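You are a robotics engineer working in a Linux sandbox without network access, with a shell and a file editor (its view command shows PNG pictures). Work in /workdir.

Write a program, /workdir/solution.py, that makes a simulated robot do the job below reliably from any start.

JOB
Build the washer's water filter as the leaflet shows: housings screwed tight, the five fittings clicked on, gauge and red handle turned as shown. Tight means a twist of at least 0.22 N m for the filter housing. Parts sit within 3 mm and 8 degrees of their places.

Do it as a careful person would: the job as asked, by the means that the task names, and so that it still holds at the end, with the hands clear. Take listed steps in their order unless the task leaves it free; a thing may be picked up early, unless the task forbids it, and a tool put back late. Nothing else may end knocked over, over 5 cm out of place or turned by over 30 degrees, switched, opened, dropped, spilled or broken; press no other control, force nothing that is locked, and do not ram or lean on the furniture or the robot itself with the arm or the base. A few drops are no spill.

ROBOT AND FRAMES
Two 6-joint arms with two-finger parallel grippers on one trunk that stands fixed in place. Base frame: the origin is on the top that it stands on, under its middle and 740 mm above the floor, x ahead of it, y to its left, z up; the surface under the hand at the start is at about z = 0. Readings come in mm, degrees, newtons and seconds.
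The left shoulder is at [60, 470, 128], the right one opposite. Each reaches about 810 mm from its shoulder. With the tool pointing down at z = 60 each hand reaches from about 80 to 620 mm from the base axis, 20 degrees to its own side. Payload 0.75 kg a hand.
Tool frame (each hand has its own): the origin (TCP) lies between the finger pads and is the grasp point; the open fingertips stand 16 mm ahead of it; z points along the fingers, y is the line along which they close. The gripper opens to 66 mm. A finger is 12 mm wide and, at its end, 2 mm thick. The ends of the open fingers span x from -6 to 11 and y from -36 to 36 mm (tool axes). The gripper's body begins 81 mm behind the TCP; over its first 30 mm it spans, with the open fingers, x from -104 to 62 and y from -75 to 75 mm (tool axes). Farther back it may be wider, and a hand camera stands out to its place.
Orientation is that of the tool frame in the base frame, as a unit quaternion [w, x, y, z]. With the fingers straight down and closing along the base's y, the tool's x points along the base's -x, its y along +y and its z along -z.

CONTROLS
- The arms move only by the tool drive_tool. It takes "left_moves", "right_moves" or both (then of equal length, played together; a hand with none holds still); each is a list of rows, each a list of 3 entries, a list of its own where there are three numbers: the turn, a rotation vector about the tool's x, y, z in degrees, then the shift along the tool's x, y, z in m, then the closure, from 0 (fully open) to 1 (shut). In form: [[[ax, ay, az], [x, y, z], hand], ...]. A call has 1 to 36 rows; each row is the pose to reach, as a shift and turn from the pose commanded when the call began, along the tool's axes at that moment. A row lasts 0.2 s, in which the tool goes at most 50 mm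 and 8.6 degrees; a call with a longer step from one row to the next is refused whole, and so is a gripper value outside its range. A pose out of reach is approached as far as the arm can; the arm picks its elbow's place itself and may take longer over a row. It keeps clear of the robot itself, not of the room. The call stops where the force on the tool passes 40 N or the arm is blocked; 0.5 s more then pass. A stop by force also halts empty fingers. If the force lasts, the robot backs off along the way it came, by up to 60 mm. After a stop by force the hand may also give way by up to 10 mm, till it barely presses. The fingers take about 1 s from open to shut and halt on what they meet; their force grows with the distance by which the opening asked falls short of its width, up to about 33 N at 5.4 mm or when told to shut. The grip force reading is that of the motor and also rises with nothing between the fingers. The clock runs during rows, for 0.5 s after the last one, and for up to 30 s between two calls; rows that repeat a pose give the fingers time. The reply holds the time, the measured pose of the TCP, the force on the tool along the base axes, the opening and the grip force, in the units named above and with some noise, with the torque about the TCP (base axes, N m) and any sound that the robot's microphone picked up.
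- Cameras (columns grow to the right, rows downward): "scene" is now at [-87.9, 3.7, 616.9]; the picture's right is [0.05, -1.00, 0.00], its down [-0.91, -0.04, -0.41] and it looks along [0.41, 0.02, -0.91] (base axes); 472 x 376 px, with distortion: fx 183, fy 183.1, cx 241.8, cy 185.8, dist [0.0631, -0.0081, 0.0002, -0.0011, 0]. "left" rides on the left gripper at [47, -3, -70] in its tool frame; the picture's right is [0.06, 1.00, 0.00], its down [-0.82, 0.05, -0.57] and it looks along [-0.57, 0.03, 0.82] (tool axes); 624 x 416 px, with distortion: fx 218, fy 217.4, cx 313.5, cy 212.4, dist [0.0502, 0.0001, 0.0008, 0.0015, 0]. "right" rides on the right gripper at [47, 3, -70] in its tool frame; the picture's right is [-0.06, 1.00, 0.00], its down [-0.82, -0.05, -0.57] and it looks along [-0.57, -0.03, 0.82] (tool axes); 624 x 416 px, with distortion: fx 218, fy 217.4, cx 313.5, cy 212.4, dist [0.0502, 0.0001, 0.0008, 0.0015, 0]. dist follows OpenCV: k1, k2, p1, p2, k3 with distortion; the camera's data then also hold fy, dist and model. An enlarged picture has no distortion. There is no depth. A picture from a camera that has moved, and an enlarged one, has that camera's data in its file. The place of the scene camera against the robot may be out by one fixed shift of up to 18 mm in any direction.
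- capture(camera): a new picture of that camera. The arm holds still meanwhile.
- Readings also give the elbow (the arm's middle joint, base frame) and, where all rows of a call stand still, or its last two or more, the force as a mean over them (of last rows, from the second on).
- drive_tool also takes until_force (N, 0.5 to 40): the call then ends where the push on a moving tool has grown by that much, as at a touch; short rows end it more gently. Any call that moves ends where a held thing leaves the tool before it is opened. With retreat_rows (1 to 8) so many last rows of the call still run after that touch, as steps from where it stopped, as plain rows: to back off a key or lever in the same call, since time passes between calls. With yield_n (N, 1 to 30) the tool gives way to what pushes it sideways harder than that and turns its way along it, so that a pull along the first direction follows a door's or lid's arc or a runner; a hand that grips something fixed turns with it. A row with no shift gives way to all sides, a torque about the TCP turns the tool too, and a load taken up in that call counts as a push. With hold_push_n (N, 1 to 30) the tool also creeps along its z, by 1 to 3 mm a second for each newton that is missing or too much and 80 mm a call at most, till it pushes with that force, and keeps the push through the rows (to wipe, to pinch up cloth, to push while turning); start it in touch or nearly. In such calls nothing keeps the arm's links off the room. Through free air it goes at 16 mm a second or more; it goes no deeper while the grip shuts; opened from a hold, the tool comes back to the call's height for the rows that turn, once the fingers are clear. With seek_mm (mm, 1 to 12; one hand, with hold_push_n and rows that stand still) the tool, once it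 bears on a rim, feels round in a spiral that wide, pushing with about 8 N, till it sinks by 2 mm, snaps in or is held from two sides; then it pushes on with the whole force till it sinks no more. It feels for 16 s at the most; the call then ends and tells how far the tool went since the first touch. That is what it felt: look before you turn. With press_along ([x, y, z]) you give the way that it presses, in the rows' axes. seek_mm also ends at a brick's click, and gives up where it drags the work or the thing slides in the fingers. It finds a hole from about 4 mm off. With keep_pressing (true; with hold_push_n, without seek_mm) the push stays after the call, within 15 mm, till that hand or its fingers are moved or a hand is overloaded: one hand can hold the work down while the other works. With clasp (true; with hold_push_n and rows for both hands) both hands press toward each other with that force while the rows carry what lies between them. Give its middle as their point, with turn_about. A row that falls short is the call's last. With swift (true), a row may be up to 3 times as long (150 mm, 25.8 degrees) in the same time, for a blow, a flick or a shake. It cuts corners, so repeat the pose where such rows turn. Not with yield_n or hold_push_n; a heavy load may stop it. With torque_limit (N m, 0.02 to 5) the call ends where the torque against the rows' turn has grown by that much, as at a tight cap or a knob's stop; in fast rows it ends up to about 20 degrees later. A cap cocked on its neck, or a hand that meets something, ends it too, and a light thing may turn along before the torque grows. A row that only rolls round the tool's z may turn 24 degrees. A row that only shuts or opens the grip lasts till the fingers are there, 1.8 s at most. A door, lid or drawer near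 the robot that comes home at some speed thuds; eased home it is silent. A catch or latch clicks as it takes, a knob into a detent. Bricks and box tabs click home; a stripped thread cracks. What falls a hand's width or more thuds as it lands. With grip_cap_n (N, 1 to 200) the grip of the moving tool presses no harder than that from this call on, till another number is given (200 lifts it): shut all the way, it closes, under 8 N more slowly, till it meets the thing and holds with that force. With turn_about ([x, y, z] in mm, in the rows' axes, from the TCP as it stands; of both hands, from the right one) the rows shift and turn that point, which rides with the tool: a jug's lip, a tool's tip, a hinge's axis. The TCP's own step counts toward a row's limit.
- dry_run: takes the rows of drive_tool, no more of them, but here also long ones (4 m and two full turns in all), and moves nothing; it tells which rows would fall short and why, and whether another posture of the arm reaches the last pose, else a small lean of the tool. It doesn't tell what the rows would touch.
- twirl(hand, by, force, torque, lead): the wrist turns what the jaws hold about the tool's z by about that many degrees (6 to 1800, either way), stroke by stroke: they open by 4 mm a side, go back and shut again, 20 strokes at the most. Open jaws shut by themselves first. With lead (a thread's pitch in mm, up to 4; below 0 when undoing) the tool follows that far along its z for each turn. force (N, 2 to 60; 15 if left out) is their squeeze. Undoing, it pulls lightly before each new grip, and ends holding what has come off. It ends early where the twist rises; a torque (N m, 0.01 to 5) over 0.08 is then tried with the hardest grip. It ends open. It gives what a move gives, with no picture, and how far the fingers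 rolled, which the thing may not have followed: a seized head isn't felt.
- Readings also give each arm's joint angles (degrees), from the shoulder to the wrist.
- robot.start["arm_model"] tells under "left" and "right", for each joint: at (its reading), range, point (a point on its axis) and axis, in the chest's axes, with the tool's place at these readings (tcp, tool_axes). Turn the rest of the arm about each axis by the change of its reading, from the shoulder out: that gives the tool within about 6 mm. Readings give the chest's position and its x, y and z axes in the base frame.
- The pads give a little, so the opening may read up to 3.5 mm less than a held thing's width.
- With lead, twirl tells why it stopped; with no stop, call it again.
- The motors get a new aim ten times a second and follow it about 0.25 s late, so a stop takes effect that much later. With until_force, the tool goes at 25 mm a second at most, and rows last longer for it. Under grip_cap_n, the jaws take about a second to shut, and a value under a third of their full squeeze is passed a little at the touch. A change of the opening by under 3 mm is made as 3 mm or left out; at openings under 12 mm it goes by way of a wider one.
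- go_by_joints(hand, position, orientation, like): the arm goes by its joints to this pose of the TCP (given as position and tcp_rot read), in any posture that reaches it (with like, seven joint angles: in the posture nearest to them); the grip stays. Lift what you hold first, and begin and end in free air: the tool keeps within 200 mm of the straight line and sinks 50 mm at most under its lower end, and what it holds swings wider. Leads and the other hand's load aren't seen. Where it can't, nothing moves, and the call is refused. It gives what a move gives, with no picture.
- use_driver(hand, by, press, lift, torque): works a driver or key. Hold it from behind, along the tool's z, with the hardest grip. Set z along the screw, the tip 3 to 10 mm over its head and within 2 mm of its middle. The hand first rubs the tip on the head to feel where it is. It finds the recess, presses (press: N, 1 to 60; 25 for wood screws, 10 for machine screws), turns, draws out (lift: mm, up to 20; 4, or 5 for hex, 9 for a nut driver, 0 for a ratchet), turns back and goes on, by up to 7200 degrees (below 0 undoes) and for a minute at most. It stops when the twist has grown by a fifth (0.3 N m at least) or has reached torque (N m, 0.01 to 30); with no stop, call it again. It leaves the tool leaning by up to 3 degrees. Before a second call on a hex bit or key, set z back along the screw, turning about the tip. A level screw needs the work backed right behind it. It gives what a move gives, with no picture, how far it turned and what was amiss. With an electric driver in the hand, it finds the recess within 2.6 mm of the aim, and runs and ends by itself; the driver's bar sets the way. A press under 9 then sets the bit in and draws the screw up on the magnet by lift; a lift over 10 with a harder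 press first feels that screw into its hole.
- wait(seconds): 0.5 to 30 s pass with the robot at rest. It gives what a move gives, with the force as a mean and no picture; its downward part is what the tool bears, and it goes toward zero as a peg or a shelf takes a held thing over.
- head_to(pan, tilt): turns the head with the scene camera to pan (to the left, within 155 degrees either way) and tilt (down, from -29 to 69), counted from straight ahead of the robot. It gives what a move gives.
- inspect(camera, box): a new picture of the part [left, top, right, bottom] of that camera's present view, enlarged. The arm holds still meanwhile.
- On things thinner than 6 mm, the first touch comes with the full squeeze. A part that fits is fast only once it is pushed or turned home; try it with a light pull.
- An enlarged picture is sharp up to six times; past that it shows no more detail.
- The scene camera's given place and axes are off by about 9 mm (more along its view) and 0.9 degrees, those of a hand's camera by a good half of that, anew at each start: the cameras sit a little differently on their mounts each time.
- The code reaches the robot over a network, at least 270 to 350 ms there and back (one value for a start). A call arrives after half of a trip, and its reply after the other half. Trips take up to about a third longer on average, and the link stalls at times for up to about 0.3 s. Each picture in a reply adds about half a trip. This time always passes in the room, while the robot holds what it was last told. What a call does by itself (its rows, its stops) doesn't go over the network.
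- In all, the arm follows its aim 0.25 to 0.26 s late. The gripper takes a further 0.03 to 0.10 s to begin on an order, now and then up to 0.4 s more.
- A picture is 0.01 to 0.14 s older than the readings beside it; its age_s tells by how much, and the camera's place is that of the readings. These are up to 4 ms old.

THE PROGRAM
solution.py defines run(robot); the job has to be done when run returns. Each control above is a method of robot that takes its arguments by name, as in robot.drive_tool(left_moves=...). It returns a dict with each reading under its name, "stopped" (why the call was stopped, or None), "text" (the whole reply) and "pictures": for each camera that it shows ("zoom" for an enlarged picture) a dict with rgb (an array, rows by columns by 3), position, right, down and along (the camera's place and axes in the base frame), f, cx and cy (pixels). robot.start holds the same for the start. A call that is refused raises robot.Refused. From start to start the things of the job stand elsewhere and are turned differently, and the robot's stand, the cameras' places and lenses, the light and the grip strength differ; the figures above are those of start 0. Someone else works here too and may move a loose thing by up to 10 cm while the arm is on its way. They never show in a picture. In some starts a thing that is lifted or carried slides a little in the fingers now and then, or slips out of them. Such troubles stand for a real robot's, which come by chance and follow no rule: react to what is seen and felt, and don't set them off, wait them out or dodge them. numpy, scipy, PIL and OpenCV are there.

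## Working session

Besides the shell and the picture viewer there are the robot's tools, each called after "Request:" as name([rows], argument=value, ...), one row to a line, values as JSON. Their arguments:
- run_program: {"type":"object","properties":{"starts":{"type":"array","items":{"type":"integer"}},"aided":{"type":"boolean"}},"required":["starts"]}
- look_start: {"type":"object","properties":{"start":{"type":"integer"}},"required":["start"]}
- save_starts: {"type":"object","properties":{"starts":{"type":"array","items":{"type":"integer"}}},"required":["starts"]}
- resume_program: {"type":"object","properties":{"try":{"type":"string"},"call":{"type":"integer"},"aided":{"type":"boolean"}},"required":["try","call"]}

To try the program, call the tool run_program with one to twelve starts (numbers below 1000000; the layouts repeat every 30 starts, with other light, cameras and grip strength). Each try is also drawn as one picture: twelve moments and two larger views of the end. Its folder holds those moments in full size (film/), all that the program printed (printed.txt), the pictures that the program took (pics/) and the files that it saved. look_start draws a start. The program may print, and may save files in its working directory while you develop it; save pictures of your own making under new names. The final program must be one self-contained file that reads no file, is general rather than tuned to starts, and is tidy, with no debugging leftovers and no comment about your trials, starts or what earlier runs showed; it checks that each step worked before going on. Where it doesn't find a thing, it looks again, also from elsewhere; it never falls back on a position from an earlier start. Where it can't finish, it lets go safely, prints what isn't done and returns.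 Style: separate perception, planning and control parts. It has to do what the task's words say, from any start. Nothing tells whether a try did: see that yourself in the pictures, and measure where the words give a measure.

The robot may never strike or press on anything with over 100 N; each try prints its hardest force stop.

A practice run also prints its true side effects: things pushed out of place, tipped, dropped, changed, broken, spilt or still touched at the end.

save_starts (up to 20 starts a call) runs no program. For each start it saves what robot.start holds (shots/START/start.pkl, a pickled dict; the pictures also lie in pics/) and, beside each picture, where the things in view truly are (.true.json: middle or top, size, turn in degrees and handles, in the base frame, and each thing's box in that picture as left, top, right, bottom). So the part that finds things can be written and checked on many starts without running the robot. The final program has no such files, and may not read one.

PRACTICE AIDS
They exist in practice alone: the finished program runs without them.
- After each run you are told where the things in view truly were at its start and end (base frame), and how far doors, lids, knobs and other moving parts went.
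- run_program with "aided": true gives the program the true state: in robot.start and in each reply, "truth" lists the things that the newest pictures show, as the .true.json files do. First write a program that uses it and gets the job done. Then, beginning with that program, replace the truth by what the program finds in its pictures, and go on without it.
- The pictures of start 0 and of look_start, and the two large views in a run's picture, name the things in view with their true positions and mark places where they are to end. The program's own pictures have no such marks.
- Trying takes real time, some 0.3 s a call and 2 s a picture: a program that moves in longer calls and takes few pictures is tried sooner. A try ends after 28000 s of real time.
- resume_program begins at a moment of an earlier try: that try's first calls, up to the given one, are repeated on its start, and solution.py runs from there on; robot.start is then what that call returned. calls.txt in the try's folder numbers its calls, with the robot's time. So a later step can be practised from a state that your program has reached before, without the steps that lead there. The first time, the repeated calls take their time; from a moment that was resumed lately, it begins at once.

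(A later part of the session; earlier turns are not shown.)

```bash
cd /workdir; cat src/m_eyes.py
```

```text
# ======================================================================================
# Perception: keeping the world and the calibration up to date with the three cameras
# ======================================================================================

SEARCH_ORDER = (SEDIMENT, CARBON, RESIN, HOUSING, COLLAR, GAUGE, HANDLE, OUTLET, INLET, CAP)


class Eyes:
    def __init__(self, link, world, hands):
        self.link, self.world, self.hands, self.calibration = link, world, hands, world.calibration
        self.balance = {name: white_balance(View(picture)) for name, picture in link.robot.start["pictures"].items()}

    def view(self, name, box=None):
        reply = self.link.call("inspect", camera=name, box=box) if box else self.link.call("capture", camera=name)
        return View(next(iter(reply["pictures"].values())), self.balance[name])

    def camera(self, name, view):
        return self.calibration.camera(name, view.stated)

    def robot(self, name):
        """The robot's bodies that a camera may see."""
        bodies = []
        for hand in self.hands.values():
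            if hand.name == name:
                bodies.append((gripper_solids(hand.reading("width"))[:4], hand.pose()))
            else:
                bodies += arm_bodies(hand.arm, hand.joints(), hand.reading("width"))
        return bodies

    def scan(self, name, view, things, doubt=1.0):
        scan = Scan(view, self.camera(name, view), things, self.world.fixtures() + self.robot(name), doubt)
        if self.world.table is not None:
            scan.keep_within(self.world.table)
        return scan

    def candidates(self, scan, part, leaning):
        """Convincing finds of a part, the best first: large, mostly in the picture and, if leaning, propped."""
        kind, props = part.kind, Space(self.world.things(without=part) + self.world.fixtures())

        def convincing(find):
            points = apply(find.pose, kind.skin)
            return (find.area > 0.12 * kind.radius * max(kind.radius, kind.height) and find.share > 0.33
                    and find.score > (0.5 if askew(find.pose) else 0.4)
                    and scan.view.inside(2 * scan.pixel(points)).mean() > 0.7
                    and (not leaning or props.distances(points, 10).min() < 6))

        return list(filter(convincing, scan.search(kind, self.world.floor, leaning=leaning)))

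    # ---------------------------------------------------------------- the head camera

    def table_view(self):
        """The whole table from above, joined from enlarged pictures."""
        views = [self.view("scene")]
        whole = views[0]
        for x, y in itertools.product((90, 420), (-435, -145, 145, 435)):
            corners = list(itertools.product((x - 200, x + 200), (y - 180, y + 180), (0, 60)))
            pixels = np.clip(whole.project(apply(inverse(whole.stated), corners)), 0, [whole.width, whole.height])
            views.append(self.view("scene", [*pixels.min(0).tolist(), *pixels.max(0).tolist()]))
        return overhead(views)

    def find_manifold(self, name, view, doubt):
        scan = self.scan(name, view, [], doubt)
        finds = [find for find in scan.search(MANIFOLD, lambda spot: 0.0, 3) if find.score > 0.4]
        DEV.note("  manifold search", [(round(f.area), round(f.score, 2)) for f in finds])  #D
        if finds:
            spot = scan.ground(scan.pixel(apply(finds[0].pose, UP * PLATE_TOP)), PLATE_TOP)
            self.calibration.place_manifold(pose(spot, finds[0].pose[:3, :3]))
        return bool(finds)

    def find_furniture(self, view, doubt):
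        """Find the leaflet's board and the table's edges."""
        self.world.leaflet = self.world.table = None
        scan = self.scan("scene", view, self.world.things(), doubt)
        self.world.table = scan.table_edges()
        for find in scan.search(LEAFLET, lambda spot: 0.0, 2)[:1]:
            R = rot_z(heading(find.pose[:, 0]))
            foot = LEAFLET.solids[0].corners[0] * [0, 1, 1]
            spot = scan.ground(scan.pixel(apply(find.pose, foot)), foot[2])
            self.world.leaflet = pose(spot - R @ (foot + [0, 6, 0]), R)

    def find_parts(self, name, view, doubt=1.0, leaning=False):
        """Look for the loose parts whose places aren't known."""
        scan = self.scan(name, view, self.world.things(), doubt)
        for kind in SEARCH_ORDER:
            for part in self.world.missing(kind):
                finds = self.candidates(scan, part, leaning)
                if finds:
                    part.pose = self.with_dial(kind, scan, finds[0].pose)
                    scan.explain([(kind.solids, part.pose)])
                    DEV.found(part, finds[0])  #D

    def survey(self, view, doubt=1.0):
        """Find all loose parts afresh; those that are hidden now keep the places where they were seen."""
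        before = [(part.kind, part.pose) for part in self.world.loose() if part.pose is not None]
        for part in self.world.loose():
            part.pose = None
        self.find_parts("scene", view, doubt)
        eye, bodies = self.camera("scene", view)[:3, 3], self.world.things() + self.robot("scene") + self.world.stand
        for kind, T in before:
            lost, towards = self.world.missing(kind), kind.middle(T) - eye
            sight = cast(bodies, eye, unit(towards)[None])[0][0]
            if lost and sight < np.linalg.norm(towards) - kind.radius - kind.height:
                lost[0].pose = T

    # ---------------------------------------------------------------- the hand cameras

    def sight_fingers(self, name, view):
        """Learn how a hand's camera is mounted from the outline of the open fingers."""
        nominal, solids = self.calibration.nominal[name], finger_solids(self.hands[name].reading("width"))
        prior = carried(spread(4, 0.5), inverse(nominal))
        fits = [fit_body(view, solids, inverse(nominal @ pose(UP * z)), prior, reach=24) for z in range(-20, 21, 4)]
        fit = max(fits, key=lambda fit: fit.edges)
        DEV.note("  fingers", name, round(fit.score, 2), fit.edges, difference(inverse(fit.pose), nominal))  #D
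        if fit.score > 0.45:
            self.calibration.update(self.calibration.tool_in(name), fit, spread(0.3, 0.25))

    def sight_manifold(self, name, view, load=()):
        """Refine the calibration by a view of the manifold. Gives its pose as this view shows it, as it is known
        if little of it shows, or None if it isn't there."""
        predict = self.calibration.manifold_in(name, view.stated)
        for attempt in range(3):
            guess, doubt = self.calibration.expect(predict)
            wobble, back = carried(self.calibration.WOBBLE, guess), inverse(self.camera(name, view))
            others = [(solids, back @ T) for solids, T in self.world.things()[1:] + self.robot(name) + list(load)]
            stray = 3 * math.sqrt(np.trace(doubt[:3, :3]) + 4 * np.trace(doubt[3:, 3:]))
            pixels = stray * view.f[0] / abs(inverse(guess)[2, 3])
            fit = fit_body(view, MANIFOLD.solids, guess, 4 * (doubt + wobble), others, float(np.clip(pixels, 6, 40)))
            DEV.note("    manifold", name, round(fit.score, 2), fit.edges, "px", round(pixels), difference(fit.pose, guess))  #D
            if fit.edges > (8 if pixels < 12 else 25) and fit.score > 0.47 + 3.5 / fit.edges:
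                self.calibration.update(predict, fit, wobble)
                return inverse(back) @ fit.pose
            glimpse = pixels < 16 and (fit.information is None or fit.score > 0.35 and fit.edges < 70)
            unmoved = attempt == 1 and fit.score > 0.35 and np.linalg.norm(difference(fit.pose, guess)[:3]) < 3
            if glimpse or unmoved:
                return self.world.manifold()
            if attempt == 0:
                self.calibration.loosen((8, 8, 3))
            elif attempt == 1 and not self.find_manifold(name, view, 3.0):
                return None

    def with_dial(self, kind, scan, T):
        """A standing gauge's pose turned as its dial shows; any other pose as it is."""
        yaw = dial_yaw(scan.view, inverse(scan.camera) @ T) if kind is GAUGE and posture_of(T) == UPRIGHT else None
        return T @ pose(R=rot_z(yaw or 0.0))

    def sight_part(self, name, part, closely=False):
        """Refine a resting part's pose, or find where it has gone; gives whether it is about where it was."""
        kind, before = part.kind, part.pose
        scan = self.scan(name, self.view(name), self.world.things(without=part))
        guesses = [before]
        if not closely and kind in (HOUSING, CAP):
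            guesses.append(before @ pose(UP * kind.height, rotation([0, 180, 0])))
        finds = [scan.refine(kind, T, 2.5) if closely else scan.refine(kind, scan.match(kind, T, 14).pose, 4.0)
                 for T in guesses]
        find = finds[-1] if finds[-1].merit() > 1.1 * finds[0].merit() else finds[0]
        DEV.note("    part", [(round(f.area), round(float(f.share), 2), round(f.score, 2)) for f in finds], difference(find.pose, before), DEV.error(kind, find.pose))  #D
        if find.share < 0.15 or find.score < 0.4 or find.share + find.score < 0.85:
            others = [other for leaning in (False, True) for other in self.candidates(scan, part, leaning)
                      if np.linalg.norm(kind.middle(other.pose) - kind.middle(before)) < 150]
            find = max(others + [find], key=lambda find: find.merit() * (0.85 if askew(find.pose) else 1.0))
            DEV.note("    searched", round(find.area), round(float(find.share), 2), round(find.score, 2), difference(find.pose, before), DEV.error(kind, find.pose))  #D
        if find.share < 0.15 or find.score < 0.2 or find.share + find.score < (0.55 if closely else 0.7):
            self.world.lose(part, kind.middle(before))
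            raise Trouble(f"the {kind.name} is not where it was")
        part.pose = self.with_dial(kind, scan, find.pose)
        change = difference(part.pose, before)
        return np.linalg.norm(change[:3]) < 12 and np.linalg.norm(change[3:]) < 12

    def sight_held(self, name, view, kind, held):
        """Refine a held part's pose in the tool's frame, allowing that it has slid in the fingers."""
        mount, back = self.calibration.mount(name), inverse(self.camera(name, view))
        others = [(solids, back @ T) for solids, T in self.world.things() + self.robot(name)]
        pad = pose(PAD)
        about = inverse(pad) @ held

        def fitted(slide, shift, turn, reach):
            guess = inverse(mount) @ nudged(pad, slide) @ about
            prior = carried(spread(shift, turn), about) + spread(0, (0, 0, 6 * (kind is HANDLE)))
            return fit_body(view, kind.solids, guess, prior, others, reach)

        fit = fitted(np.zeros(6), (1.2, 0.4, 1.2), (2.0, 1.0, 0.7) if kind is COLLAR else (0.3, 0.5, 0.5), 7)
        for turn in (0, -12, 12) if fit.score < 0.6 else (0,):
            wide = fitted(np.array([0, 0, 0, 0, turn, 0]), (5, 0.5, 5), (2 if kind is COLLAR else 0.3, 8, 1), 24)
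            fit = wide if wide.score > fit.score + 0.12 and wide.edges > 1.15 * fit.edges else fit
        DEV.note("    held", round(fit.score, 2), fit.edges, difference(mount @ fit.pose, held), "g", (mount @ fit.pose)[:3, 3])  #D
        if fit.score < 0.3:
            return held
        yaw = dial_yaw(view, fit.pose) if kind is GAUGE and held[2, 2] < -0.7 else None
        return mount @ fit.pose @ pose(R=rot_z(yaw or 0.0))

    def sight_seated(self, name, part):
        """The mounted part's pose against its seat, or None if it doesn't show there."""
        view, kind = self.view(name), part.kind
        M = self.sight_manifold(name, view)
        if M is None:
            raise Trouble("the manifold is not where it was")
        scan = self.scan(name, view, self.world.things(part, M))
        back, prior = inverse(scan.camera), spread((0.7, 0.7, 3), (4, 4, 5) if kind is COLLAR else (0.7, 0.7, 5))
        fits = [fit_body(view, kind.solids, back @ M @ part.seat @ T, prior, scan.bodies, 7) for T in perches(kind)]
        possible = [fit for fit in fits if kind.lowest(scan.camera @ fit.pose) > kind.home - 3]
        fit = max(possible or fits, key=lambda fit: fit.score * math.sqrt(fit.edges))
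        T = scan.camera @ fit.pose
        offset, share = difference(self.with_dial(kind, scan, T), M @ part.seat), scan.match(kind, T).share
        DEV.note("    seated", round(fit.score, 2), fit.edges, offset, round(float(share), 2), DEV.seated(part))  #D
        white_topped = kind is GAUGE or kind in CARTRIDGES
        return offset if fit.score > 0.35 and (share > 0.03 or white_topped) else None
```

```bash
cd /workdir; cat src/p_job.py
```

```text
# ======================================================================================
# Control: taking, putting down and mounting the parts
# ======================================================================================

TIGHT_TWIST, ROLL_FRICTION = 0.36, 0.07     # N m, as the motors tell them
NUDGE = (1.0, 1.0, 0.4)                     # how far work on the manifold may shift and turn it


@dataclass
class Hold:
    """A part in a hand, with its pose in the tool's frame."""
    hand: Hand
    part: Part
    grasp: Grasp
    held: np.ndarray

    def pose(self):
        return self.hand.pose() @ self.held

    def body(self):
        return self.part.kind.solids, self.pose()

    def slipped(self):
        return self.hand.reading("width") < min(self.grasp.width / 2, 8)

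    def actual_grasp(self):
        return replace(self.grasp, tool=inverse(self.held))


class Builder:
    def __init__(self, robot):
        self.link = Link(robot)
        self.calibration = Calibration(robot.start)
        self.world = World(self.calibration, self.reaches)
        self.hands = {name: Hand(self.link, self.calibration, name) for name in HANDS}
        self.eyes = Eyes(self.link, self.world, self.hands)
        self.hold = None
        DEV.attach(self)  #D

    # ---------------------------------------------------------------- getting about

    def room(self, hand):
        other = next(other for other in self.hands.values() if other is not hand)
        bodies = self.world.things() + self.world.fixtures() + arm_bodies(other.arm, other.joints(), OPEN_WIDTH)
        return Room(hand.arm, bodies)

    def travel(self, hand, T):
        load = apply(self.hold.held, self.hold.part.kind.skin) if self.hold else None
        opening = max(hand.opening, hand.reading("width"))
        hand.follow(self.room(hand).route(hand.joints(), hand.goal(T), opening, load))

    def rest_pose(self, hand):
        side = np.sign(hand.arm.shoulder[1])
        return pose((230, side * 520, 300), tool_axes(side * 15))

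    def park(self, *hands):
        for hand in hands:
            if np.linalg.norm((hand.pose() - self.rest_pose(hand))[:3, 3]) > 40:
                self.travel(hand, self.rest_pose(hand))

    def use(self, name):
        self.park(*[hand for hand in self.hands.values() if hand.name != name])
        return self.hands[name]

    def reaches(self, name, T):
        return (self.hands[name] if self.hold else self.use(name)).reaches(T)

    # ---------------------------------------------------------------- getting to know the table

    def viewpoint(self, hand, spot, back, turn, tilt, height):
        """A pose that looks at a spot from the hand's own side, moved towards the shoulder till it is free."""
        room, home = self.room(hand), unit((hand.arm.shoulder - spot) * [1, 1, 0])
        axes = tool_axes(heading(-home) + np.sign(hand.arm.shoulder[1]) * turn, tilt)
        for further, higher in itertools.product(range(0, 200, 20), (0, 40)):
            T = pose(spot + home * (back + further) + UP * (height + higher), axes)
            q = hand.arm.joints(T)
            if hand.arm.slack(q) > 8 and min(room.gaps(q, OPEN_WIDTH)) > 25:
                return T

    def calibrate(self, hand):
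        """Look at the manifold from six sides, which shows the arm's errors."""
        looks = ((110, 0, 0, 190), (110, -80, 0, 150), (60, 80, 0, 150),
                 (40, 0, 25, 150), (120, 30, -25, 170), (170, -30, 15, 150))
        for look in looks:
            T = self.viewpoint(hand, self.world.manifold()[:3, 3], *look)
            if T is not None:
                self.travel(hand, T)
                view = self.eyes.view(hand.name)
                self.eyes.sight_fingers(hand.name, view)
                self.eyes.sight_manifold(hand.name, view)
        self.calibration.refit()
        self.park(hand)

    def prepare(self):
        eyes = self.eyes
        for hand in self.hands.values():
            hand.resync()
            hand.follow([hand.goal(self.rest_pose(hand))])
        for pan, tilt in ((0, 61), (15, 69), (-15, 50)):
            self.link.call("head_to", pan=pan, tilt=tilt)
            table = eyes.table_view()
            if eyes.find_manifold("scene", table, 4.0):
                break
        else:
            raise Trouble("the manifold is not to be seen")
        eyes.find_furniture(table, 4.0)
        eyes.survey(table, 3.0)
        for hand in self.hands.values():
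            self.calibrate(hand)
        for part in self.world.parts:
            part.pose = None
        eyes.sight_manifold("scene", table)
        eyes.find_furniture(table, 1.0)
        eyes.survey(table)
        DEV.note("state", self.calibration.state)  #D

    def resurvey(self):
        self.park(*self.hands.values())
        table = self.eyes.table_view()
        self.calibration.loosen((2, 2, 1))
        self.eyes.sight_manifold("scene", table)
        self.eyes.survey(table)

    def hunt(self, kind, everywhere=False):
        """Search for a missing part with the hand cameras from all sides, first where it was lost."""
        missing, spots = len(self.world.missing(kind)), [self.world.lost_at[kind]] if kind in self.world.lost_at else []
        if everywhere:
            spots.append(self.world.manifold()[:3, 3])
            spots += [np.array([x, side * y, 0]) for side in (-1, 1) for x, y in ((450, 130), (420, 420), (60, 180))]
        for spot, (turn, leaning) in itertools.product(spots, ((0, False), (110, False), (-110, False), (30, True))):
            if len(self.world.missing(kind)) < max(missing, 1):
                return
            hand = self.use("left" if spot[1] > 0 else "right")
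            T = self.viewpoint(hand, spot, 0, turn, 0, 200)
            if T is not None:
                hand.opening = OPEN_WIDTH
                self.travel(hand, T)
                self.eyes.find_parts(hand.name, self.eyes.view(hand.name), leaning=leaning)

    # ---------------------------------------------------------------- taking and putting down

    def take(self, move):
        """Pick a part up; gives False if it has to be planned anew because the part has moved."""
        hand, part, grasp, kind = self.use(move.hand), move.part, move.grasp, move.part.kind
        away, distance = approach(kind, part.pose, grasp)

        def above(height):
            return shifted(part.pose @ grasp.tool, away * height)

        hand.opening = grasp.opening()
        self.travel(hand, above(distance))
        if not self.eyes.sight_part(hand.name, part):
            return False
        hand.line(above(distance - 15))
        hand.line(above(14))
        if not self.eyes.sight_part(hand.name, part, closely=True):
            hand.line(shifted(hand.pose(), away * (distance - 14)))
            return False
        self.pick(hand, part, grasp)
        return True

    def pick(self, hand, part, grasp):
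        """From just above a part, close in on it, grip it and lift it."""
        away, distance = approach(part.kind, part.pose, grasp)
        T = part.pose @ grasp.tool
        hand.settle(shifted(T, 7 * away), T, 1.5)
        free = hand.reading("wrist_force")[2]
        hand.advance(T)
        if hand.reading("wrist_force")[2] > free + 6:       # a fingertip bears on something
            hand.line(shifted(hand.pose(), 1.5 * UP))
        width = hand.grip(0.0)
        DEV.status(hand, "  gripped")  #D
        if not max(grasp.width - 4.5, 1.5) < width < grasp.width + 3:
            raise Trouble(f"the fingers closed to {width} mm on the {part.kind.name}")
        held = inverse(hand.pose()) @ part.pose
        held[1, 3] -= apply(held, apply(grasp.tool, PAD))[1]
        self.hold, part.pose, part.turned = Hold(hand, part, grasp, held), None, 0.0
        hand.line(shifted(hand.pose(), away * distance))
        self.check_hold()

    def check_hold(self, view=None):
        hold = self.hold
        hand, kind = hold.hand, hold.part.kind
        if hold.slipped():
            raise Trouble(f"the {kind.name} has slipped out of the fingers")
        hold.held = self.eyes.sight_held(hand.name, view or self.eyes.view(hand.name), kind, hold.held)

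    def let_go(self, opening, away, distance):
        hand, self.hold = self.hold.hand, None
        hand.withdraw(opening, away * distance)

    def put_down(self, postures, at, aside=None):
        hold = self.hold
        hand, part = hold.hand, hold.part
        planner = Planner(self.world, part, at)
        wishes = [(grasp, posture, where) for where in (aside, hand.arm.shoulder) for posture in postures
                  for grasp in (hold.actual_grasp(), hold.grasp)]
        rests = (planner.put_down(hand.name, *wish)[1] for wish in wishes)
        rest = next((T for T in rests if T is not None), None)
        if rest is None:
            raise Trouble(f"there is no room to put the {part.kind.name} down")
        away, distance = approach(part.kind, rest, hold.grasp)

        def above(height):
            return shifted(rest @ inverse(hold.held), UP * height)

        DEV.note("  put down at", rest[:3, 3], posture_of(rest))  #D
        self.travel(hand, above(distance))
        hand.line(above(20))
        self.check_hold()
        hand.settle(above(7), above(0), 2.5)
        for height in (0.5, -1.5, -3.5, -5.5, -7.5):
            hand.advance(above(height))
            DEV.status(hand, f"    lowered {height} {(hand.pose() - above(0))[:3, 3]}")  #D
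            if (hand.pose() - above(height))[2, 3] > 2.0:
                break
        part.pose = shifted(rest, (hold.pose() - rest)[:3, 3] * [1, 1, 0])
        self.let_go(hold.grasp.opening(), away, distance)
        self.eyes.sight_part(hand.name, part)

    # ---------------------------------------------------------------- mounting

    def press_down(self, hand, part, tool_at, height_now, end, entry, most):
        """Go down to the end, a fitting till it snaps, with no more force than it takes and with little before
        the entry is passed, steering against any drift. Gives the height reached."""
        heard, push, drift, height = len(self.link.sounds), 0.0, np.zeros(3), height_now()
        end -= 3.0 if part.kind in FITTINGS else 0.5
        for _ in range(40):
            try:
                hand.advance(shifted(tool_at(max(height - 3.5, end - 0.5)), -drift), push)
            except Halted:
                if height > entry - 2.5:
                    raise
            before, height = height, min(height, height_now())
            DEV.status(hand, f"    push {push} height {height:.1f} off {(hand.pose() - tool_at(height))[:2, 3]}")  #D
            if "snap" in " ".join(self.link.sounds[heard:]):
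                part.snapped = True
                return end
            entered, stuck, force = height < entry - 2.5, before - height < 1.0, hand.reading("wrist_force")
            off = (hand.pose() - tool_at(height))[:3, 3] * [1, 1, 0]
            drift = np.clip(drift + 0.7 * entered * (off - np.clip(off, -0.7, 0.7)), -4, 4)
            push += 4.0 * stuck
            strained = force[2] > most + 8 or self.hold and np.linalg.norm(force) > 34
            at_end = height < end + 2 * (part.kind in CARTRIDGES and stuck and push > 16)
            if at_end or push > (most if entered else 5.0) or strained and stuck or not hand.in_step:
                break
        return height

    def line_up(self, seat, height, offset=(0, 0)):
        """Bring the held part over its seat by sight; gives the tool's pose at any height, and the present height."""
        hold = self.hold
        hand, kind = hold.hand, hold.part.kind

        def tool_at(z):
            return M @ pose((*(seat[:2, 3] + offset), z), seat[:3, :3]) @ inverse(hold.held)

        for _ in range(4):
            view = self.eyes.view(hand.name)
            M = self.eyes.sight_manifold(hand.name, view, [hold.body()])
            if M is None:
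                raise Trouble("the manifold is not where it was")
            self.check_hold(view)
            miss = difference(hold.pose(), tool_at(height) @ hold.held)
            DEV.note("    miss", miss)  #D
            if np.linalg.norm(miss[:2]) > 25 or angle_between(hold.held[:3, 2], inverse(hold.grasp.tool)[:3, 2]) > 20:
                raise Trouble(f"the {kind.name} can't be lined up with its seat")
            if np.linalg.norm(miss[:2]) < 2.5 and miss[2] < 9 and np.linalg.norm(miss[3:]) < 2.5:
                break
            hand.line(tool_at(height + 5))
        hand.settle(tool_at(height), tool_at(height - 15))
        return tool_at, lambda: (inverse(M) @ hold.pose())[2, 3]

    def mount(self, at):
        """Set the held part on its seat and push it as far as the grip allows."""
        hold = self.hold
        hand, part, kind = hold.hand, hold.part, hold.part.kind
        cost, seat = Planner(self.world, part, at).seating(hand.name, hold.grasp)
        if cost == np.inf:
            raise Trouble(f"the hand can't reach the seat of the {kind.name}")
        over = self.world.manifold() @ shifted(seat, UP * (kind.entry - kind.home + (14 if kind is HOUSING else 22)))
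        self.travel(hand, over @ inverse(hold.held))
        entry, end, most = kind.entry, kind.home, 24.0
        if kind is COLLAR:
            entry, end, most = CUP_TOP + 1, CUP_TOP - 2.5, 4.0
        if kind is HOUSING:
            tool_at, _ = self.line_up(seat, entry + 6)
            hand.line(tool_at(CUP_TOP + 10))
            entry, end, most = CUP_TOP, THREAD_TOP, 5.0
        for offset in ((0, 0), (0, 0), (1, 0), (-1, 0), (0, 1), (0, -1)):
            tool_at, height_now = self.line_up(seat, entry + 4, offset)
            if self.press_down(hand, part, tool_at, height_now, end, entry, most) < entry - 2.5:
                break
            hand.line(tool_at(entry + 9))
        else:
            raise Trouble(f"the {kind.name} does not go onto its seat")
        part.seat = seat
        self.calibration.loosen(NUDGE)
        self.let_go(14.0 if kind is COLLAR else hold.grasp.opening(), UP, 32)

    def press_home(self, hand, part, rise):
        """Press on the top of a mounted part with the fingertips."""
        kind, M = part.kind, self.world.manifold()
        axes = tool_axes(heading(hand.pose()[:3, 1]) - 90)

        def tool_at(z):
            return pose(apply(M, (*part.seat[:2, 3], z + kind.height)) - axes @ (3.6, 0, FINGERTIP), axes)

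        start = max(kind.entry - kind.height if kind is COLLAR else 0, kind.home + max(rise, 0)) + 5
        hand.line(tool_at(start + 12))
        hand.grip(kind.press)
        hand.settle(tool_at(start), tool_at(start - 15))
        self.calibration.loosen(NUDGE)
        self.press_down(hand, part, tool_at, lambda: start + (hand.pose() - tool_at(start))[2, 3], kind.home, np.inf,
                        12.0 if kind is COLLAR else 36.0)
        hand.withdraw(kind.press, (tool_at(start + 18) - hand.pose())[:3, 3])
        hand.grip(OPEN_WIDTH)

    def level_collar(self, part, T):
        """Press a collar that hangs at T down by its high side; if that side lies on the rim, set it on anew."""
        at, uphill = tuple(part.seat[:2, 3]), unit(UP - T[2, 2] * T[:3, 2])
        hand = self.hover(part, (heading(uphill) + 90, heading(uphill) - 90))
        wall = apply(T, UP * COLLAR.height / 2) + 25 * uphill
        if wall[2] < CUP_TOP + 2:
            return self.press_home(hand, part, T[2, 3] - COLLAR.home)
        across = hand.pose()[:3, 1]
        grasp = grasp_at(COLLAR, heading(across) - 90, side=-np.sign(across @ uphill))
        part.seat, part.pose = None, pose(wall - 25 * unit(uphill * [1, 1, 0]) - UP * COLLAR.height / 2)
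        hand.opening = 13.0
        hand.line(shifted(part.pose @ grasp.tool, UP * 18))
        self.pick(hand, part, grasp)
        self.mount(at)

    def hover(self, part, yaws=SPINS):
        """Bring the best hand above a mounted part, with one of these headings."""
        planner = Planner(self.world, part, tuple(part.seat[:2, 3]))
        name = min(HANDS, key=lambda name: planner.access(name, yaws)[0])
        cost, T = planner.access(name, yaws)
        if cost == np.inf:
            raise Trouble(f"neither hand gets above the {part.kind.name}")
        hand = self.use(name)
        hand.opening = OPEN_WIDTH
        self.travel(hand, T)
        return hand

    def hand_above(self, part):
        spot = (self.world.manifold() @ part.seat)[:2, 3]
        near = [hand for hand in self.hands.values() if np.linalg.norm(hand.pose()[:2, 3] - spot) < 45]
        return near[0] if near else self.hover(part)

    def finish(self, part):
        """See that a mounted part is home, and help it there."""
        kind, at = part.kind, tuple(part.seat[:2, 3])
        for attempt in range(5):
            hand = self.hand_above(part)
            offset = self.eyes.sight_seated(hand.name, part)
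            if part.snapped:
                return
            if offset is None:
                self.world.lose(part, hand.pose()[:3, 3])
                raise Trouble(f"the {kind.name} is not on its seat")
            T = nudged(self.world.manifold() @ part.seat, offset)
            if kind is HOUSING:
                return self.screw(hand, part)
            if kind is COLLAR and offset[2] < 3.0 or kind in CARTRIDGES and offset[2] < 1.0 + 0.4 * attempt:
                return
            if kind is COLLAR:
                self.level_collar(part, T)
            elif kind in HEADED and abs(offset[5]) > 6:
                part.pose, part.seat = T, None
                self.install(kind, at)
            else:
                self.press_home(hand, part, offset[2])
        raise Trouble(f"the {kind.name} does not go home")

    # ---------------------------------------------------------------- screwing

    def screw(self, hand, part):
        """Turn a housing in strokes until it is tight, and see that it has gone down all the way."""
        for _ in range(14):
            tight = self.stroke(hand, part)
            self.calibration.loosen(NUDGE)
            if tight:
                offset = self.eyes.sight_seated(hand.name, part)
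                if offset is None or offset[2] < 2.5:
                    return
                raise Trouble("the housing has jammed on its thread")
        raise Trouble("the housing does not get tight")

    def stroke(self, hand, part):
        """Grip the housing and roll the wrist as far as there is room, near the thread's end in small steps.
        Gives whether the twist has risen to that of a tight housing."""
        sense, M = hand.arm.sense, self.world.manifold()

        def tool_at(roll, rise=0.0):
            mouth = np.interp(part.turned, (0, THREAD_TURN), (THREAD_TOP, HOUSING.home))
            q = hand.arm.joints(pose(apply(M, (*part.seat[:2, 3], mouth + 79 + rise)), tool_axes(0)))
            return hand.arm.tool([*q[:5], sense * roll])

        def is_free(roll):
            return min(room.gaps(hand.arm.joints(tool_at(roll)), OPEN_WIDTH)) > 3

        room = Room(hand.arm, self.world.things(without=part) + self.world.fixtures())
        roll, last = longest_run(range(-155, 156, 10), is_free)
        if last - roll < 40:
            raise Trouble("there is no room to turn the housing")
        hand.opening = OPEN_WIDTH
        self.travel(hand, tool_at(roll, 34))
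        M = self.eyes.sight_manifold(hand.name, self.eyes.view(hand.name))
        if M is None:
            raise Trouble("the manifold is not where it was")
        hand.line(tool_at(roll, 8))
        hand.settle(tool_at(roll, 4), tool_at(roll, -4))
        hand.advance(tool_at(roll))
        if abs(hand.grip(0.0) - HOUSING.width) > 4:
            raise Trouble("the housing is not between the fingers")
        hand.way[5], twist = sense, 0.0
        while roll < last and twist < TIGHT_TWIST:
            remaining = THREAD_TURN - 10 - part.turned
            step = 1.0 if twist > 0.12 else float(np.clip(remaining, 2.0 if remaining > -50 else 4.0, 80.0))
            step = min(step, last - roll)
            roll, part.turned = roll + step, part.turned + step
            hand.advance(tool_at(roll), 8.0)
            twist = hand.reading("wrist_torque")[2] - ROLL_FRICTION
            DEV.status(hand, f"    turned {part.turned} lag {roll - sense * hand.arm.joints(hand.pose())[5]:.1f} off {(hand.pose() - tool_at(roll))[:3, 3]}")  #D
        hand.withdraw(OPEN_WIDTH, UP * 34)
        return twist >= TIGHT_TWIST

    # ---------------------------------------------------------------- the job

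    def clear_hand(self, hand, gently):
        """Leave whatever a hand was doing, with its fingers empty and clear."""
        hold = self.hold if self.hold and self.hold.hand is hand else None
        if hold and hold.slipped():
            self.world.lose(hold.part, hand.pose()[:3, 3])
            self.world.adopt(hold.part, hold.pose())
            hold = self.hold = None
        if hold and not gently:
            hand.touch_down()
            self.world.lose(hold.part, hand.pose()[:3, 3])
            hold = self.hold = None
        if not hold and hand.opening < hand.reading("width") - 1:
            hand.grip(min(OPEN_WIDTH, hand.reading("width") + 16))
        if not hand.in_step or hand.pose()[2, 3] < 200:
            hand.back_off(50)
        if hold:
            self.put_down((UPRIGHT, LYING), None, hand.arm.shoulder)

    def recover(self):
        """Get both hands empty and out of the way, and look at the table afresh."""
        self.world.setbacks += [(hand.name, hand.pose()) for hand in self.hands.values()]
        for attempt in range(4):
            try:
                for hand in self.hands.values():
                    self.clear_hand(hand, gently=attempt < 2)
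                self.resurvey()
                for kind in list(self.world.lost_at):
                    self.hunt(kind)
                return
            except Exception as trouble:
                print(f"While clearing the hands: {trouble}")
                DEV.note("TROUBLE in recover", trouble if isinstance(trouble, Trouble) else traceback.format_exc())  #D

    def install(self, kind, at):
        """Bring a loose part onto its seat, by as many moves as it takes."""
        for _ in range(12):
            if self.world.missing(kind) == self.world.loose(kind):
                self.hunt(kind, everywhere=True)
            for part in self.world.loose(kind):
                if part.pose is not None:
                    self.world.adopt(part, part.pose)
            if self.world.mounted(kind, at):
                return self.world.mounted(kind, at)
            move = plan_move(self.world, kind, at)
            DEV.note(f" move {move.part.kind.name} {move.hand} lean {move.grasp.lean} cost {move.cost:.1f} -> {move.posture}")  #D
            if not self.take(move):
                continue
            if move.posture is None:
                self.mount(at)
                return move.part
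            self.put_down([move.posture], at if move.aside is None else None, move.aside)
        raise Trouble(f"the {kind.name} does not get to its seat")

    def attempt(self, task, action):
        """Try an action up to four times, clearing up after each failure; gives whether it is done."""
        for _ in range(4):
            try:
                action()
                return True
            except Exception as trouble:
                print(f"{task}: {trouble}")
                DEV.note("TROUBLE", trouble if isinstance(trouble, Trouble) else traceback.format_exc())  #D
                self.recover()
        return False

    def complete(self, kind, at):
        DEV.note(f"== {kind.name} {at}")  #D
        return self.attempt(kind.name, lambda: self.finish(self.world.mounted(kind, at) or self.install(kind, at)))

    def build(self):
        """Work through the leaflet, leaving open any cup that lacks a part; gives the steps not done."""
        if not self.attempt("looking round", self.prepare):
            return STEPS
        undone = []
        for stage in STAGES:
            blocked = [step for step in stage if any(step[1] == at for _, at in undone)]
            failed = [step for step in stage if step not in blocked and not self.complete(*step)]
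            undone += blocked + [step for step in failed if not self.complete(*step)]
        self.attempt("clearing the hands", lambda: self.park(*self.hands.values()))
        return undone


def run(robot):
    undone = Builder(robot).build()
    print("Not done: " + ", ".join(kind.name for kind, _ in undone) if undone else "The water filter is built.")
```

```bash
cd /workdir; cat src/d_edges.py src/g_world.py
```

```text
# ======================================================================================
# Perception: fitting the outline of a model to the edges in a picture
# ======================================================================================

PIXEL_ORIGIN = 0.5      # the cameras' data count from the first pixel's corner, the arrays from its middle
OPPONENT = np.array([[0.33, 0.34, 0.33], [0.9, -0.9, 0.0], [0.45, 0.45, -0.9]], np.float32)


class View:
    """A picture with its lens. Points are given in the camera's frame: right, down, along."""

    def __init__(self, picture, balance=1.0):
        self.rgb = np.asarray(picture["rgb"], np.float32) * np.float32(balance)
        self.height, self.width = self.rgb.shape[:2]
        self.f = np.array([picture["f"], picture.get("fy", picture["f"])], float)
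        self.centre = np.array([picture["cx"], picture["cy"]], float) - PIXEL_ORIGIN
        self.dist = np.array(picture.get("dist", np.zeros(5)), float)
        axes = np.array([picture["right"], picture["down"], picture["along"]]).T
        self.stated = pose(picture["position"], Rotation.from_matrix(axes).as_matrix())
        self.colour = cv2.GaussianBlur(self.rgb, (0, 0), 0.7) @ OPPONENT.T

    def project(self, points):
        z = np.maximum(points[..., 2], 1e-3)
        x, y = np.clip(points[..., 0] / z, -2.2, 2.2), np.clip(points[..., 1] / z, -2.2, 2.2)
        k1, k2, p1, p2, _ = self.dist
        r2 = x * x + y * y
        gain = 1 + k1 * r2 + k2 * r2 * r2
        u = x * gain + 2 * p1 * x * y + p2 * (r2 + 2 * x * x)
        v = y * gain + 2 * p2 * x * y + p1 * (r2 + 2 * y * y)
        return np.stack([u, v], -1) * self.f + self.centre

    def rays(self, pixels):
        K = np.array([[self.f[0], 0, self.centre[0]], [0, self.f[1], self.centre[1]], [0, 0, 1]])
        flat = cv2.undistortPoints(np.asarray(pixels, float).reshape(-1, 1, 2), K, self.dist)[:, 0]
        return unit(np.column_stack([flat, np.ones(len(flat))]))

    def inside(self, pixels, margin=0):
        return np.all((pixels >= margin) & (pixels <= np.array([self.width, self.height]) - 1 - margin), -1)

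    def sample(self, pixels, image=None):
        """Interpolated values at a table of pixels (rows x columns x 2)."""
        image = self.colour if image is None else image
        return cv2.remap(image, pixels.astype(np.float32), None, cv2.INTER_LINEAR, borderMode=cv2.BORDER_REPLICATE)


def white_balance(view):
    """The gains that give the table, which fills most of the working area, its usual colour."""
    spots = np.stack(np.meshgrid(np.arange(50, 500, 8), np.arange(-550, 550, 8), 0), -1).reshape(-1, 3)
    seen = apply(inverse(view.stated), spots)
    pixels = view.project(seen)
    colours = view.sample(pixels[view.inside(pixels) & (seen[:, 2] > 0)][None], view.rgb)[0]
    bright = colours[colours[:, 0] > 0.5 * np.percentile(colours[:, 0], 80)]
    return np.array(TABLE) / np.median(bright, 0)


def overhead(views):
    """Views from one place, joined into that of a camera which looks straight down: a pixel is a millimetre."""
    eye, rgb = views[0].stated[:3, 3], np.zeros((900, 1340, 3), np.float32)
    left, top = 670 - eye[1], 780 - eye[0]
    for band in np.array_split(np.arange(len(rgb)), 20):
        columns, rows = np.meshgrid(np.arange(rgb.shape[1]) + PIXEL_ORIGIN, band + PIXEL_ORIGIN)
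        rays = np.stack([top - rows, left - columns, np.full(rows.shape, -eye[2])], -1)
        total, weights = 0.0, 1e-9
        for view in views:
            pixels = view.project(rays @ view.stated[:3, :3])
            inset = np.minimum(pixels, [view.width - 1, view.height - 1] - pixels).min(-1, keepdims=True)
            weight = np.maximum(inset, 0) ** 2 * (view.f[0] / 500) ** 8
            total, weights = total + weight * view.sample(pixels, view.rgb), weights + weight
        rgb[band] = total / weights
    return View(dict(rgb=rgb, f=eye[2], cx=left, cy=top, position=eye, right=[0, -1, 0], down=[-1, 0, 0], along=-UP))


class Outline:
    """The edges of a body that should show in a view, with the step in colour expected across each."""

    def __init__(self, view, solids, T, others=(), density=3.0):
        eye = inverse(T)[:3, 3]
        spacing = max(0.6, density * np.linalg.norm(eye) / view.f[0])
        pieces = [solid.outline(eye, spacing / solid.weight) for solid in solids if solid.weight]
        points, tangents = (np.concatenate(column) for column in zip(*pieces))
        seen = apply(T, points)
        keep = (seen[:, 2] > 15) & view.inside(view.project(seen), 3)
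        points, tangents, seen = points[keep], tangents[keep] @ T[:3, :3].T, seen[keep]
        rays, across = unit(seen), unit(np.cross(seen, tangents)) * (1.1 / view.f[0])
        fan = np.concatenate([rays, unit(rays + across), unit(rays - across)])
        depth, colour = cast([(solids, T)], np.zeros(3), fan)
        other_depth, other_colour = cast(others, np.zeros(3), fan)
        colour = np.where((other_depth < depth)[:, None], other_colour, colour).reshape(3, -1, 3)
        reach = np.linalg.norm(seen, axis=1)
        step = (colour[1] - colour[2]) @ OPPONENT.T
        keep = (depth[:len(seen)] > reach - 0.4) & (other_depth.reshape(3, -1).min(0) > reach - 1.0)
        keep &= np.linalg.norm(step, axis=1) > 22
        pixels = view.project(seen)
        along = unit(view.project(seen + 0.05 * tangents) - pixels)
        normals = np.stack([-along[:, 1], along[:, 0]], 1)
        normals *= np.sign(np.sum(normals * (view.project(rays + across) - pixels), 1))[:, None]
        self.view = view
        self.points, self.pixels, self.normals, self.step = points[keep], pixels[keep], normals[keep], step[keep]

    def __len__(self):
        return len(self.points)

    def likeness(self, change):
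        """How much measured changes of colour (edges x places x 3) resemble the expected steps, 0 to 1."""
        size = np.linalg.norm(self.step, axis=1)[:, None]
        along = np.einsum("ijk,ik->ij", change, self.step) / size
        cosine = along / (np.linalg.norm(change, axis=2) + 2.0)
        return np.clip(along / (0.3 * size), 0, 1) * np.clip((cosine - 0.45) / 0.35, 0, 1), along

    def search(self, reach):
        """Each edge's offset along its normal within reach pixels, and how well it matches."""
        stride = 0.5 if reach < 8 else 1.0
        offsets = np.arange(-reach - 2, reach + 2.01, stride)
        places = self.pixels[:, None] + offsets[None, :, None] * self.normals[:, None]
        profile = self.view.sample(places)
        gap = round(1 / stride)
        likeness, along = self.likeness(profile[:, 2 * gap:] - profile[:, :-2 * gap])
        offsets, rows = offsets[gap + 1:-gap - 1], np.arange(len(self))
        before, here, after = along[:, :-2], along[:, 1:-1], along[:, 2:]
        likeness = likeness[:, 1:-1] * (here >= before) * (here > after)
        strength = np.sqrt(np.clip(here / np.linalg.norm(self.step, axis=1)[:, None], 0, 1))
        best = np.argmax(likeness * strength / (1 + (offsets / reach) ** 2), 1)
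        a, b, c = before[rows, best], here[rows, best], after[rows, best]
        fraction = np.clip(0.5 * (a - c) / np.minimum(a - 2 * b + c, -1e-6), -0.5, 0.5)
        return offsets[best] + stride * fraction, likeness[rows, best]

    def best_shift(self, reach):
        """The shift of the whole outline, within reach pixels, that matches best, and its score."""
        stride = max(1.5, reach / 16)
        smooth = cv2.GaussianBlur(self.view.colour, (0, 0), 0.4 * stride)
        line = np.arange(-round(reach / stride), round(reach / stride) + 1) * stride
        shifts = np.stack(np.meshgrid(line, line), -1).reshape(-1, 2)
        places = self.pixels[:, None] + shifts[None]
        gap = stride * self.normals[:, None]
        change = self.view.sample(places + gap, smooth) - self.view.sample(places - gap, smooth)
        score = self.likeness(change)[0].mean(0) * (1 - 0.15 * np.sum(shifts ** 2, 1) / reach ** 2)
        return shifts[score.argmax()], score.max()

    def jacobian(self, T):
        """Pixels along each normal for each unit of a nudge of the body."""
        moved = [self.view.project(apply(nudged(T, 0.01 * e), self.points)) for e in np.eye(6)]
        return np.einsum("kij,ij->ik", np.array(moved) - self.pixels, self.normals) / 0.01


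@dataclass
class Fit:
    """A body's pose in the camera's frame, the share and number of its edges found, and the pose's weight."""
    pose: np.ndarray
    score: float = 0.0
    edges: int = 0
    information: np.ndarray = None


def fit_body(view, solids, guess, prior, others=(), reach=6.0):
    """Pull the body's outline onto the picture's edges; prior is the guess's covariance, along its own axes."""
    T, firmness = guess, np.linalg.inv(prior)
    if reach > 8:
        outline = Outline(view, solids, T, others, density=5.0)
        if len(outline) < 8:
            return Fit(T)
        J = outline.jacobian(T)
        shift = outline.normals @ outline.best_shift(reach)[0]
        T = nudged(T, np.linalg.solve(J.T @ J / len(J) + firmness, J.T @ shift / len(J)))
    fit = Fit(T)
    first = float(np.clip(reach / 3, min(reach, 6), 14))
    for span in (first, (first + 2) / 2, 3.0, 2.0):
        outline = Outline(view, solids, T, others)
        if len(outline) < 8:
            return Fit(T)
        offset, likeness = outline.search(span)
        J, step = outline.jacobian(T), np.zeros(6)
        noise = (0.25 * span) ** 2 * max(1.0, len(J) / 40)
        for scale in span * np.array([1.0, 0.7, 0.5, 0.35, 0.3]):
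            weight = likeness / (1 + ((offset - J @ step) / scale) ** 2) ** 2
            information = J.T @ (J * weight[:, None]) / noise
            pull = J.T @ (weight * offset) / noise - firmness @ difference(T, guess)
            step = np.linalg.solve(information + firmness, pull)
        T = nudged(T, step)
        found = likeness * (np.abs(offset - J @ step) < 1.2)
        fit = Fit(T, float(found.mean()), int(found.sum()), information)
    return fit


def spread(shift, turn):
    """A covariance from standard deviations: a number or three for the shift, and the same for the turn."""
    return np.diag(np.concatenate([np.ones(3) * shift, np.ones(3) * turn]) ** 2)


def carried(covariance, T):
    """The covariance of a frame's pose, as that of a body which stands at T in that frame."""
    R, p = T[:3, :3], T[:3, 3]
    A = np.zeros((6, 6))
    A[:3, :3] = A[3:, 3:] = R.T
    A[:3, 3:] = R.T @ np.cross(p, np.eye(3)) * (np.pi / 180)
    return A @ covariance @ A.T
# ======================================================================================
# Planning: what stands where, and how much room there is
# ======================================================================================

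STAGES = [list(zip(FITTINGS, PEGS)), [(COLLAR, cup) for cup in CUPS], list(zip(CARTRIDGES, CUPS)),
          [(HOUSING, cup) for cup in CUPS]]
STEPS = [step for stage in STAGES for step in stage]
SPINS = range(0, 360, 15)


def seat_yaws(kind):
    return {GAUGE: (0,), HANDLE: (0, 180)}.get(kind, SPINS)


class Trouble(Exception):
    """A step did not go as planned."""


@dataclass(eq=False)
class Part:
    """A loose part has a pose in the base frame, unless it is lost or held; a mounted one has a seat instead."""
    kind: Kind
    pose: np.ndarray = None
    seat: np.ndarray = None
    snapped: bool = False
    turned: float = 0.0


class World:
    def __init__(self, calibration, reaches):
        self.calibration, self.reaches, self.leaflet, self.table = calibration, reaches, None, None
        self.setbacks, self.lost_at = [], {}
        self.parts = [Part(kind) for kind, _ in STEPS]
        self.stand = stand_bodies([arm.shoulder for arm in calibration.arms.values()])

    def manifold(self):
        return self.calibration.manifold()

    def loose(self, kind=None):
        return [part for part in self.parts if part.seat is None and kind in (None, part.kind)]

    def mounted(self, kind, at):
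        return next((part for part in self.parts if part.kind is kind and part.seat is not None
                     and tuple(part.seat[:2, 3]) == at), None)

    def missing(self, kind):
        return [part for part in self.loose(kind) if part.pose is None]

    def lose(self, part, spot):
        part.pose, part.seat, self.lost_at[part.kind] = None, None, spot * [1, 1, 0]

    def adopt(self, part, T):
        """Count a part as mounted if at this pose it is lined up over a free seat of its kind."""
        kind = part.kind
        seats = [pose((*at, kind.home), rot_z(yaw)) for other, at in STEPS for yaw in seat_yaws(kind)
                 if other is kind and not self.mounted(kind, at)]
        for seat in seats:
            miss = difference(T, self.manifold() @ seat)
            if np.all(np.abs(miss) < (6, 6, kind.entry - kind.home + 30, 25, 25, 6 if kind in HEADED else 10)):
                part.pose, part.seat = None, seat

    def things(self, without=None, manifold=None):
        """The manifold and the parts, as bodies."""
        M = self.manifold() if manifold is None else manifold
        places = {part: part.pose if part.seat is None else M @ part.seat for part in self.parts if part is not without}
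        return [(MANIFOLD.solids, M)] + [(part.kind.solids, T) for part, T in places.items() if T is not None]

    def fixtures(self):
        return self.stand + ([] if self.leaflet is None else [(LEAFLET.solids, self.leaflet)])

    def setbacks_at(self, hand, T):
        """How often something has gone wrong with this hand in about this pose."""
        return sum(name == hand and np.linalg.norm((T - U)[:2, 3]) < 30 and np.abs(T - U)[:3, :3].max() < 0.35
                   for name, U in self.setbacks)

    def floor(self, spot):
        """The height of what a thing at this spot would rest on."""
        return PLATE_TOP if np.all(np.abs(apply(inverse(self.manifold()), spot)[:2]) < (164, 63)) else 0.0


class Space:
    """Tells how near points come to a set of bodies."""

    def __init__(self, bodies):
        self.solids = [(solid, inverse(T)) for solids, T in bodies for solid in solids]
        self.middles = np.array([apply(T, solid.middle) for solids, T in bodies for solid in solids])
        self.extents = np.array([solid.extent for solid, _ in self.solids])

    def distances(self, points, far):
        gaps = np.full(len(points), float(far))
        near = cdist(self.middles, points) < (self.extents + far)[:, None]
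        for i in np.flatnonzero(near.any(1)):
            solid, back = self.solids[i]
            gaps[near[i]] = np.minimum(gaps[near[i]], solid.distance(apply(back, points[near[i]])))
        return gaps


@functools.cache
def hand_skin(opening):
    """Points on the gripper in the tool's frame, with the room that each needs."""
    solids = gripper_solids(opening)
    fingers, palm = skin(solids[:4], 11), skin(solids[4:], 22)
    return np.concatenate([fingers, palm]), np.concatenate([np.zeros(len(fingers)), np.full(len(palm), 4.0)])


class Room:
    """The free room of one arm, which may hold a part at a given pose in its tool's frame."""
    AMPLE = 30.0

    def __init__(self, arm, bodies):
        self.arm, self.space = arm, Space(bodies)

    def gaps(self, q, opening, load=None):
        """The least distance to any body, and to the table."""
        elbow, wrist, T = self.arm.chain(q)
        points, radii = hand_skin(round(opening))
        links = np.concatenate([np.linspace(apply(T, (0, 0, -135)), wrist, 3), np.linspace(wrist, elbow, 7)])
        held = np.zeros((0, 3)) if load is None else load
        points = np.concatenate([apply(T, np.concatenate([points, held])), links])
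        radii = np.concatenate([radii, np.zeros(len(held)), np.full(len(links), 44.0)])
        nearest = (self.space.distances(points, self.AMPLE + 44) - radii).min()
        return min(self.AMPLE, nearest), (points[:, 2] - radii).min()

    def station(self, T, opening, away, distance, margin):
        """The cost of working at a tool pose that is reached along a line; inf where it can't be done."""
        postures = [self.arm.joints(shifted(T, away * d)) for d in np.linspace(0, distance, 2 + int(distance / 25))]
        slack = min(self.arm.slack(q) for q in postures)
        if slack < 4 or np.ptp(postures, axis=0).max() > 45:
            return np.inf
        least = self.AMPLE
        for q in postures:
            gap, height = self.gaps(q, opening)
            least = min(least, gap)
            if least < margin or height < 1.5:
                return np.inf
        return 30 / least + 12 / slack + abs(postures[0][5]) / 150 + abs(postures[0][3]) / 100

    def route(self, start, goal, opening, load=None):
        """Corners in joint space that lead from start to goal over whatever is in the way."""

        def raised(q):
            T = self.arm.tool(q)
            options = [self.arm.joints(shifted(T, UP * height)) for height in (40, 90, 150)]
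            options += [q - [0, angle, 0, 0, 0, 0] for angle in (8, 18, 32)]
            return [tuple(q)] + [tuple(p) for p in options if self.arm.slack(p) > 1 and np.abs(p - q).max() < 60]

        @functools.cache
        def gap(a, b):
            count = 2 + int(np.abs(np.subtract(a, b) * [10, 10, 8, 5, 4, 2]).max() / 20)
            return min(min(self.gaps(q, opening, load)) for q in np.linspace(a, b, count))

        def length(path):
            return np.linalg.norm(np.diff(path, axis=0) * [8, 8, 6, 3, 3, 1], axis=1).sum() + 20 * len(path)

        first, last = tuple(start), tuple(goal)
        paths = [[first, a, b, last] for a in raised(start) for b in raised(goal)]
        paths += [[first, a, high_posture(a), high_posture(b), b, last] for _, a, b, _ in paths]
        for margin in (24, 14, 6):
            for path in sorted(paths, key=length):
                if (gap(*path[:2]) > min(margin, gap(first, first) - 2)
                        and gap(*path[-2:]) > min(margin, gap(last, last) - 2)
                        and all(gap(a, b) > margin for a, b in zip(path[1:-2], path[2:-1]))):
                    return [np.array(b) for a, b in zip(path, path[1:]) if a != b]
        raise Trouble("there is no free way for the arm")
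```

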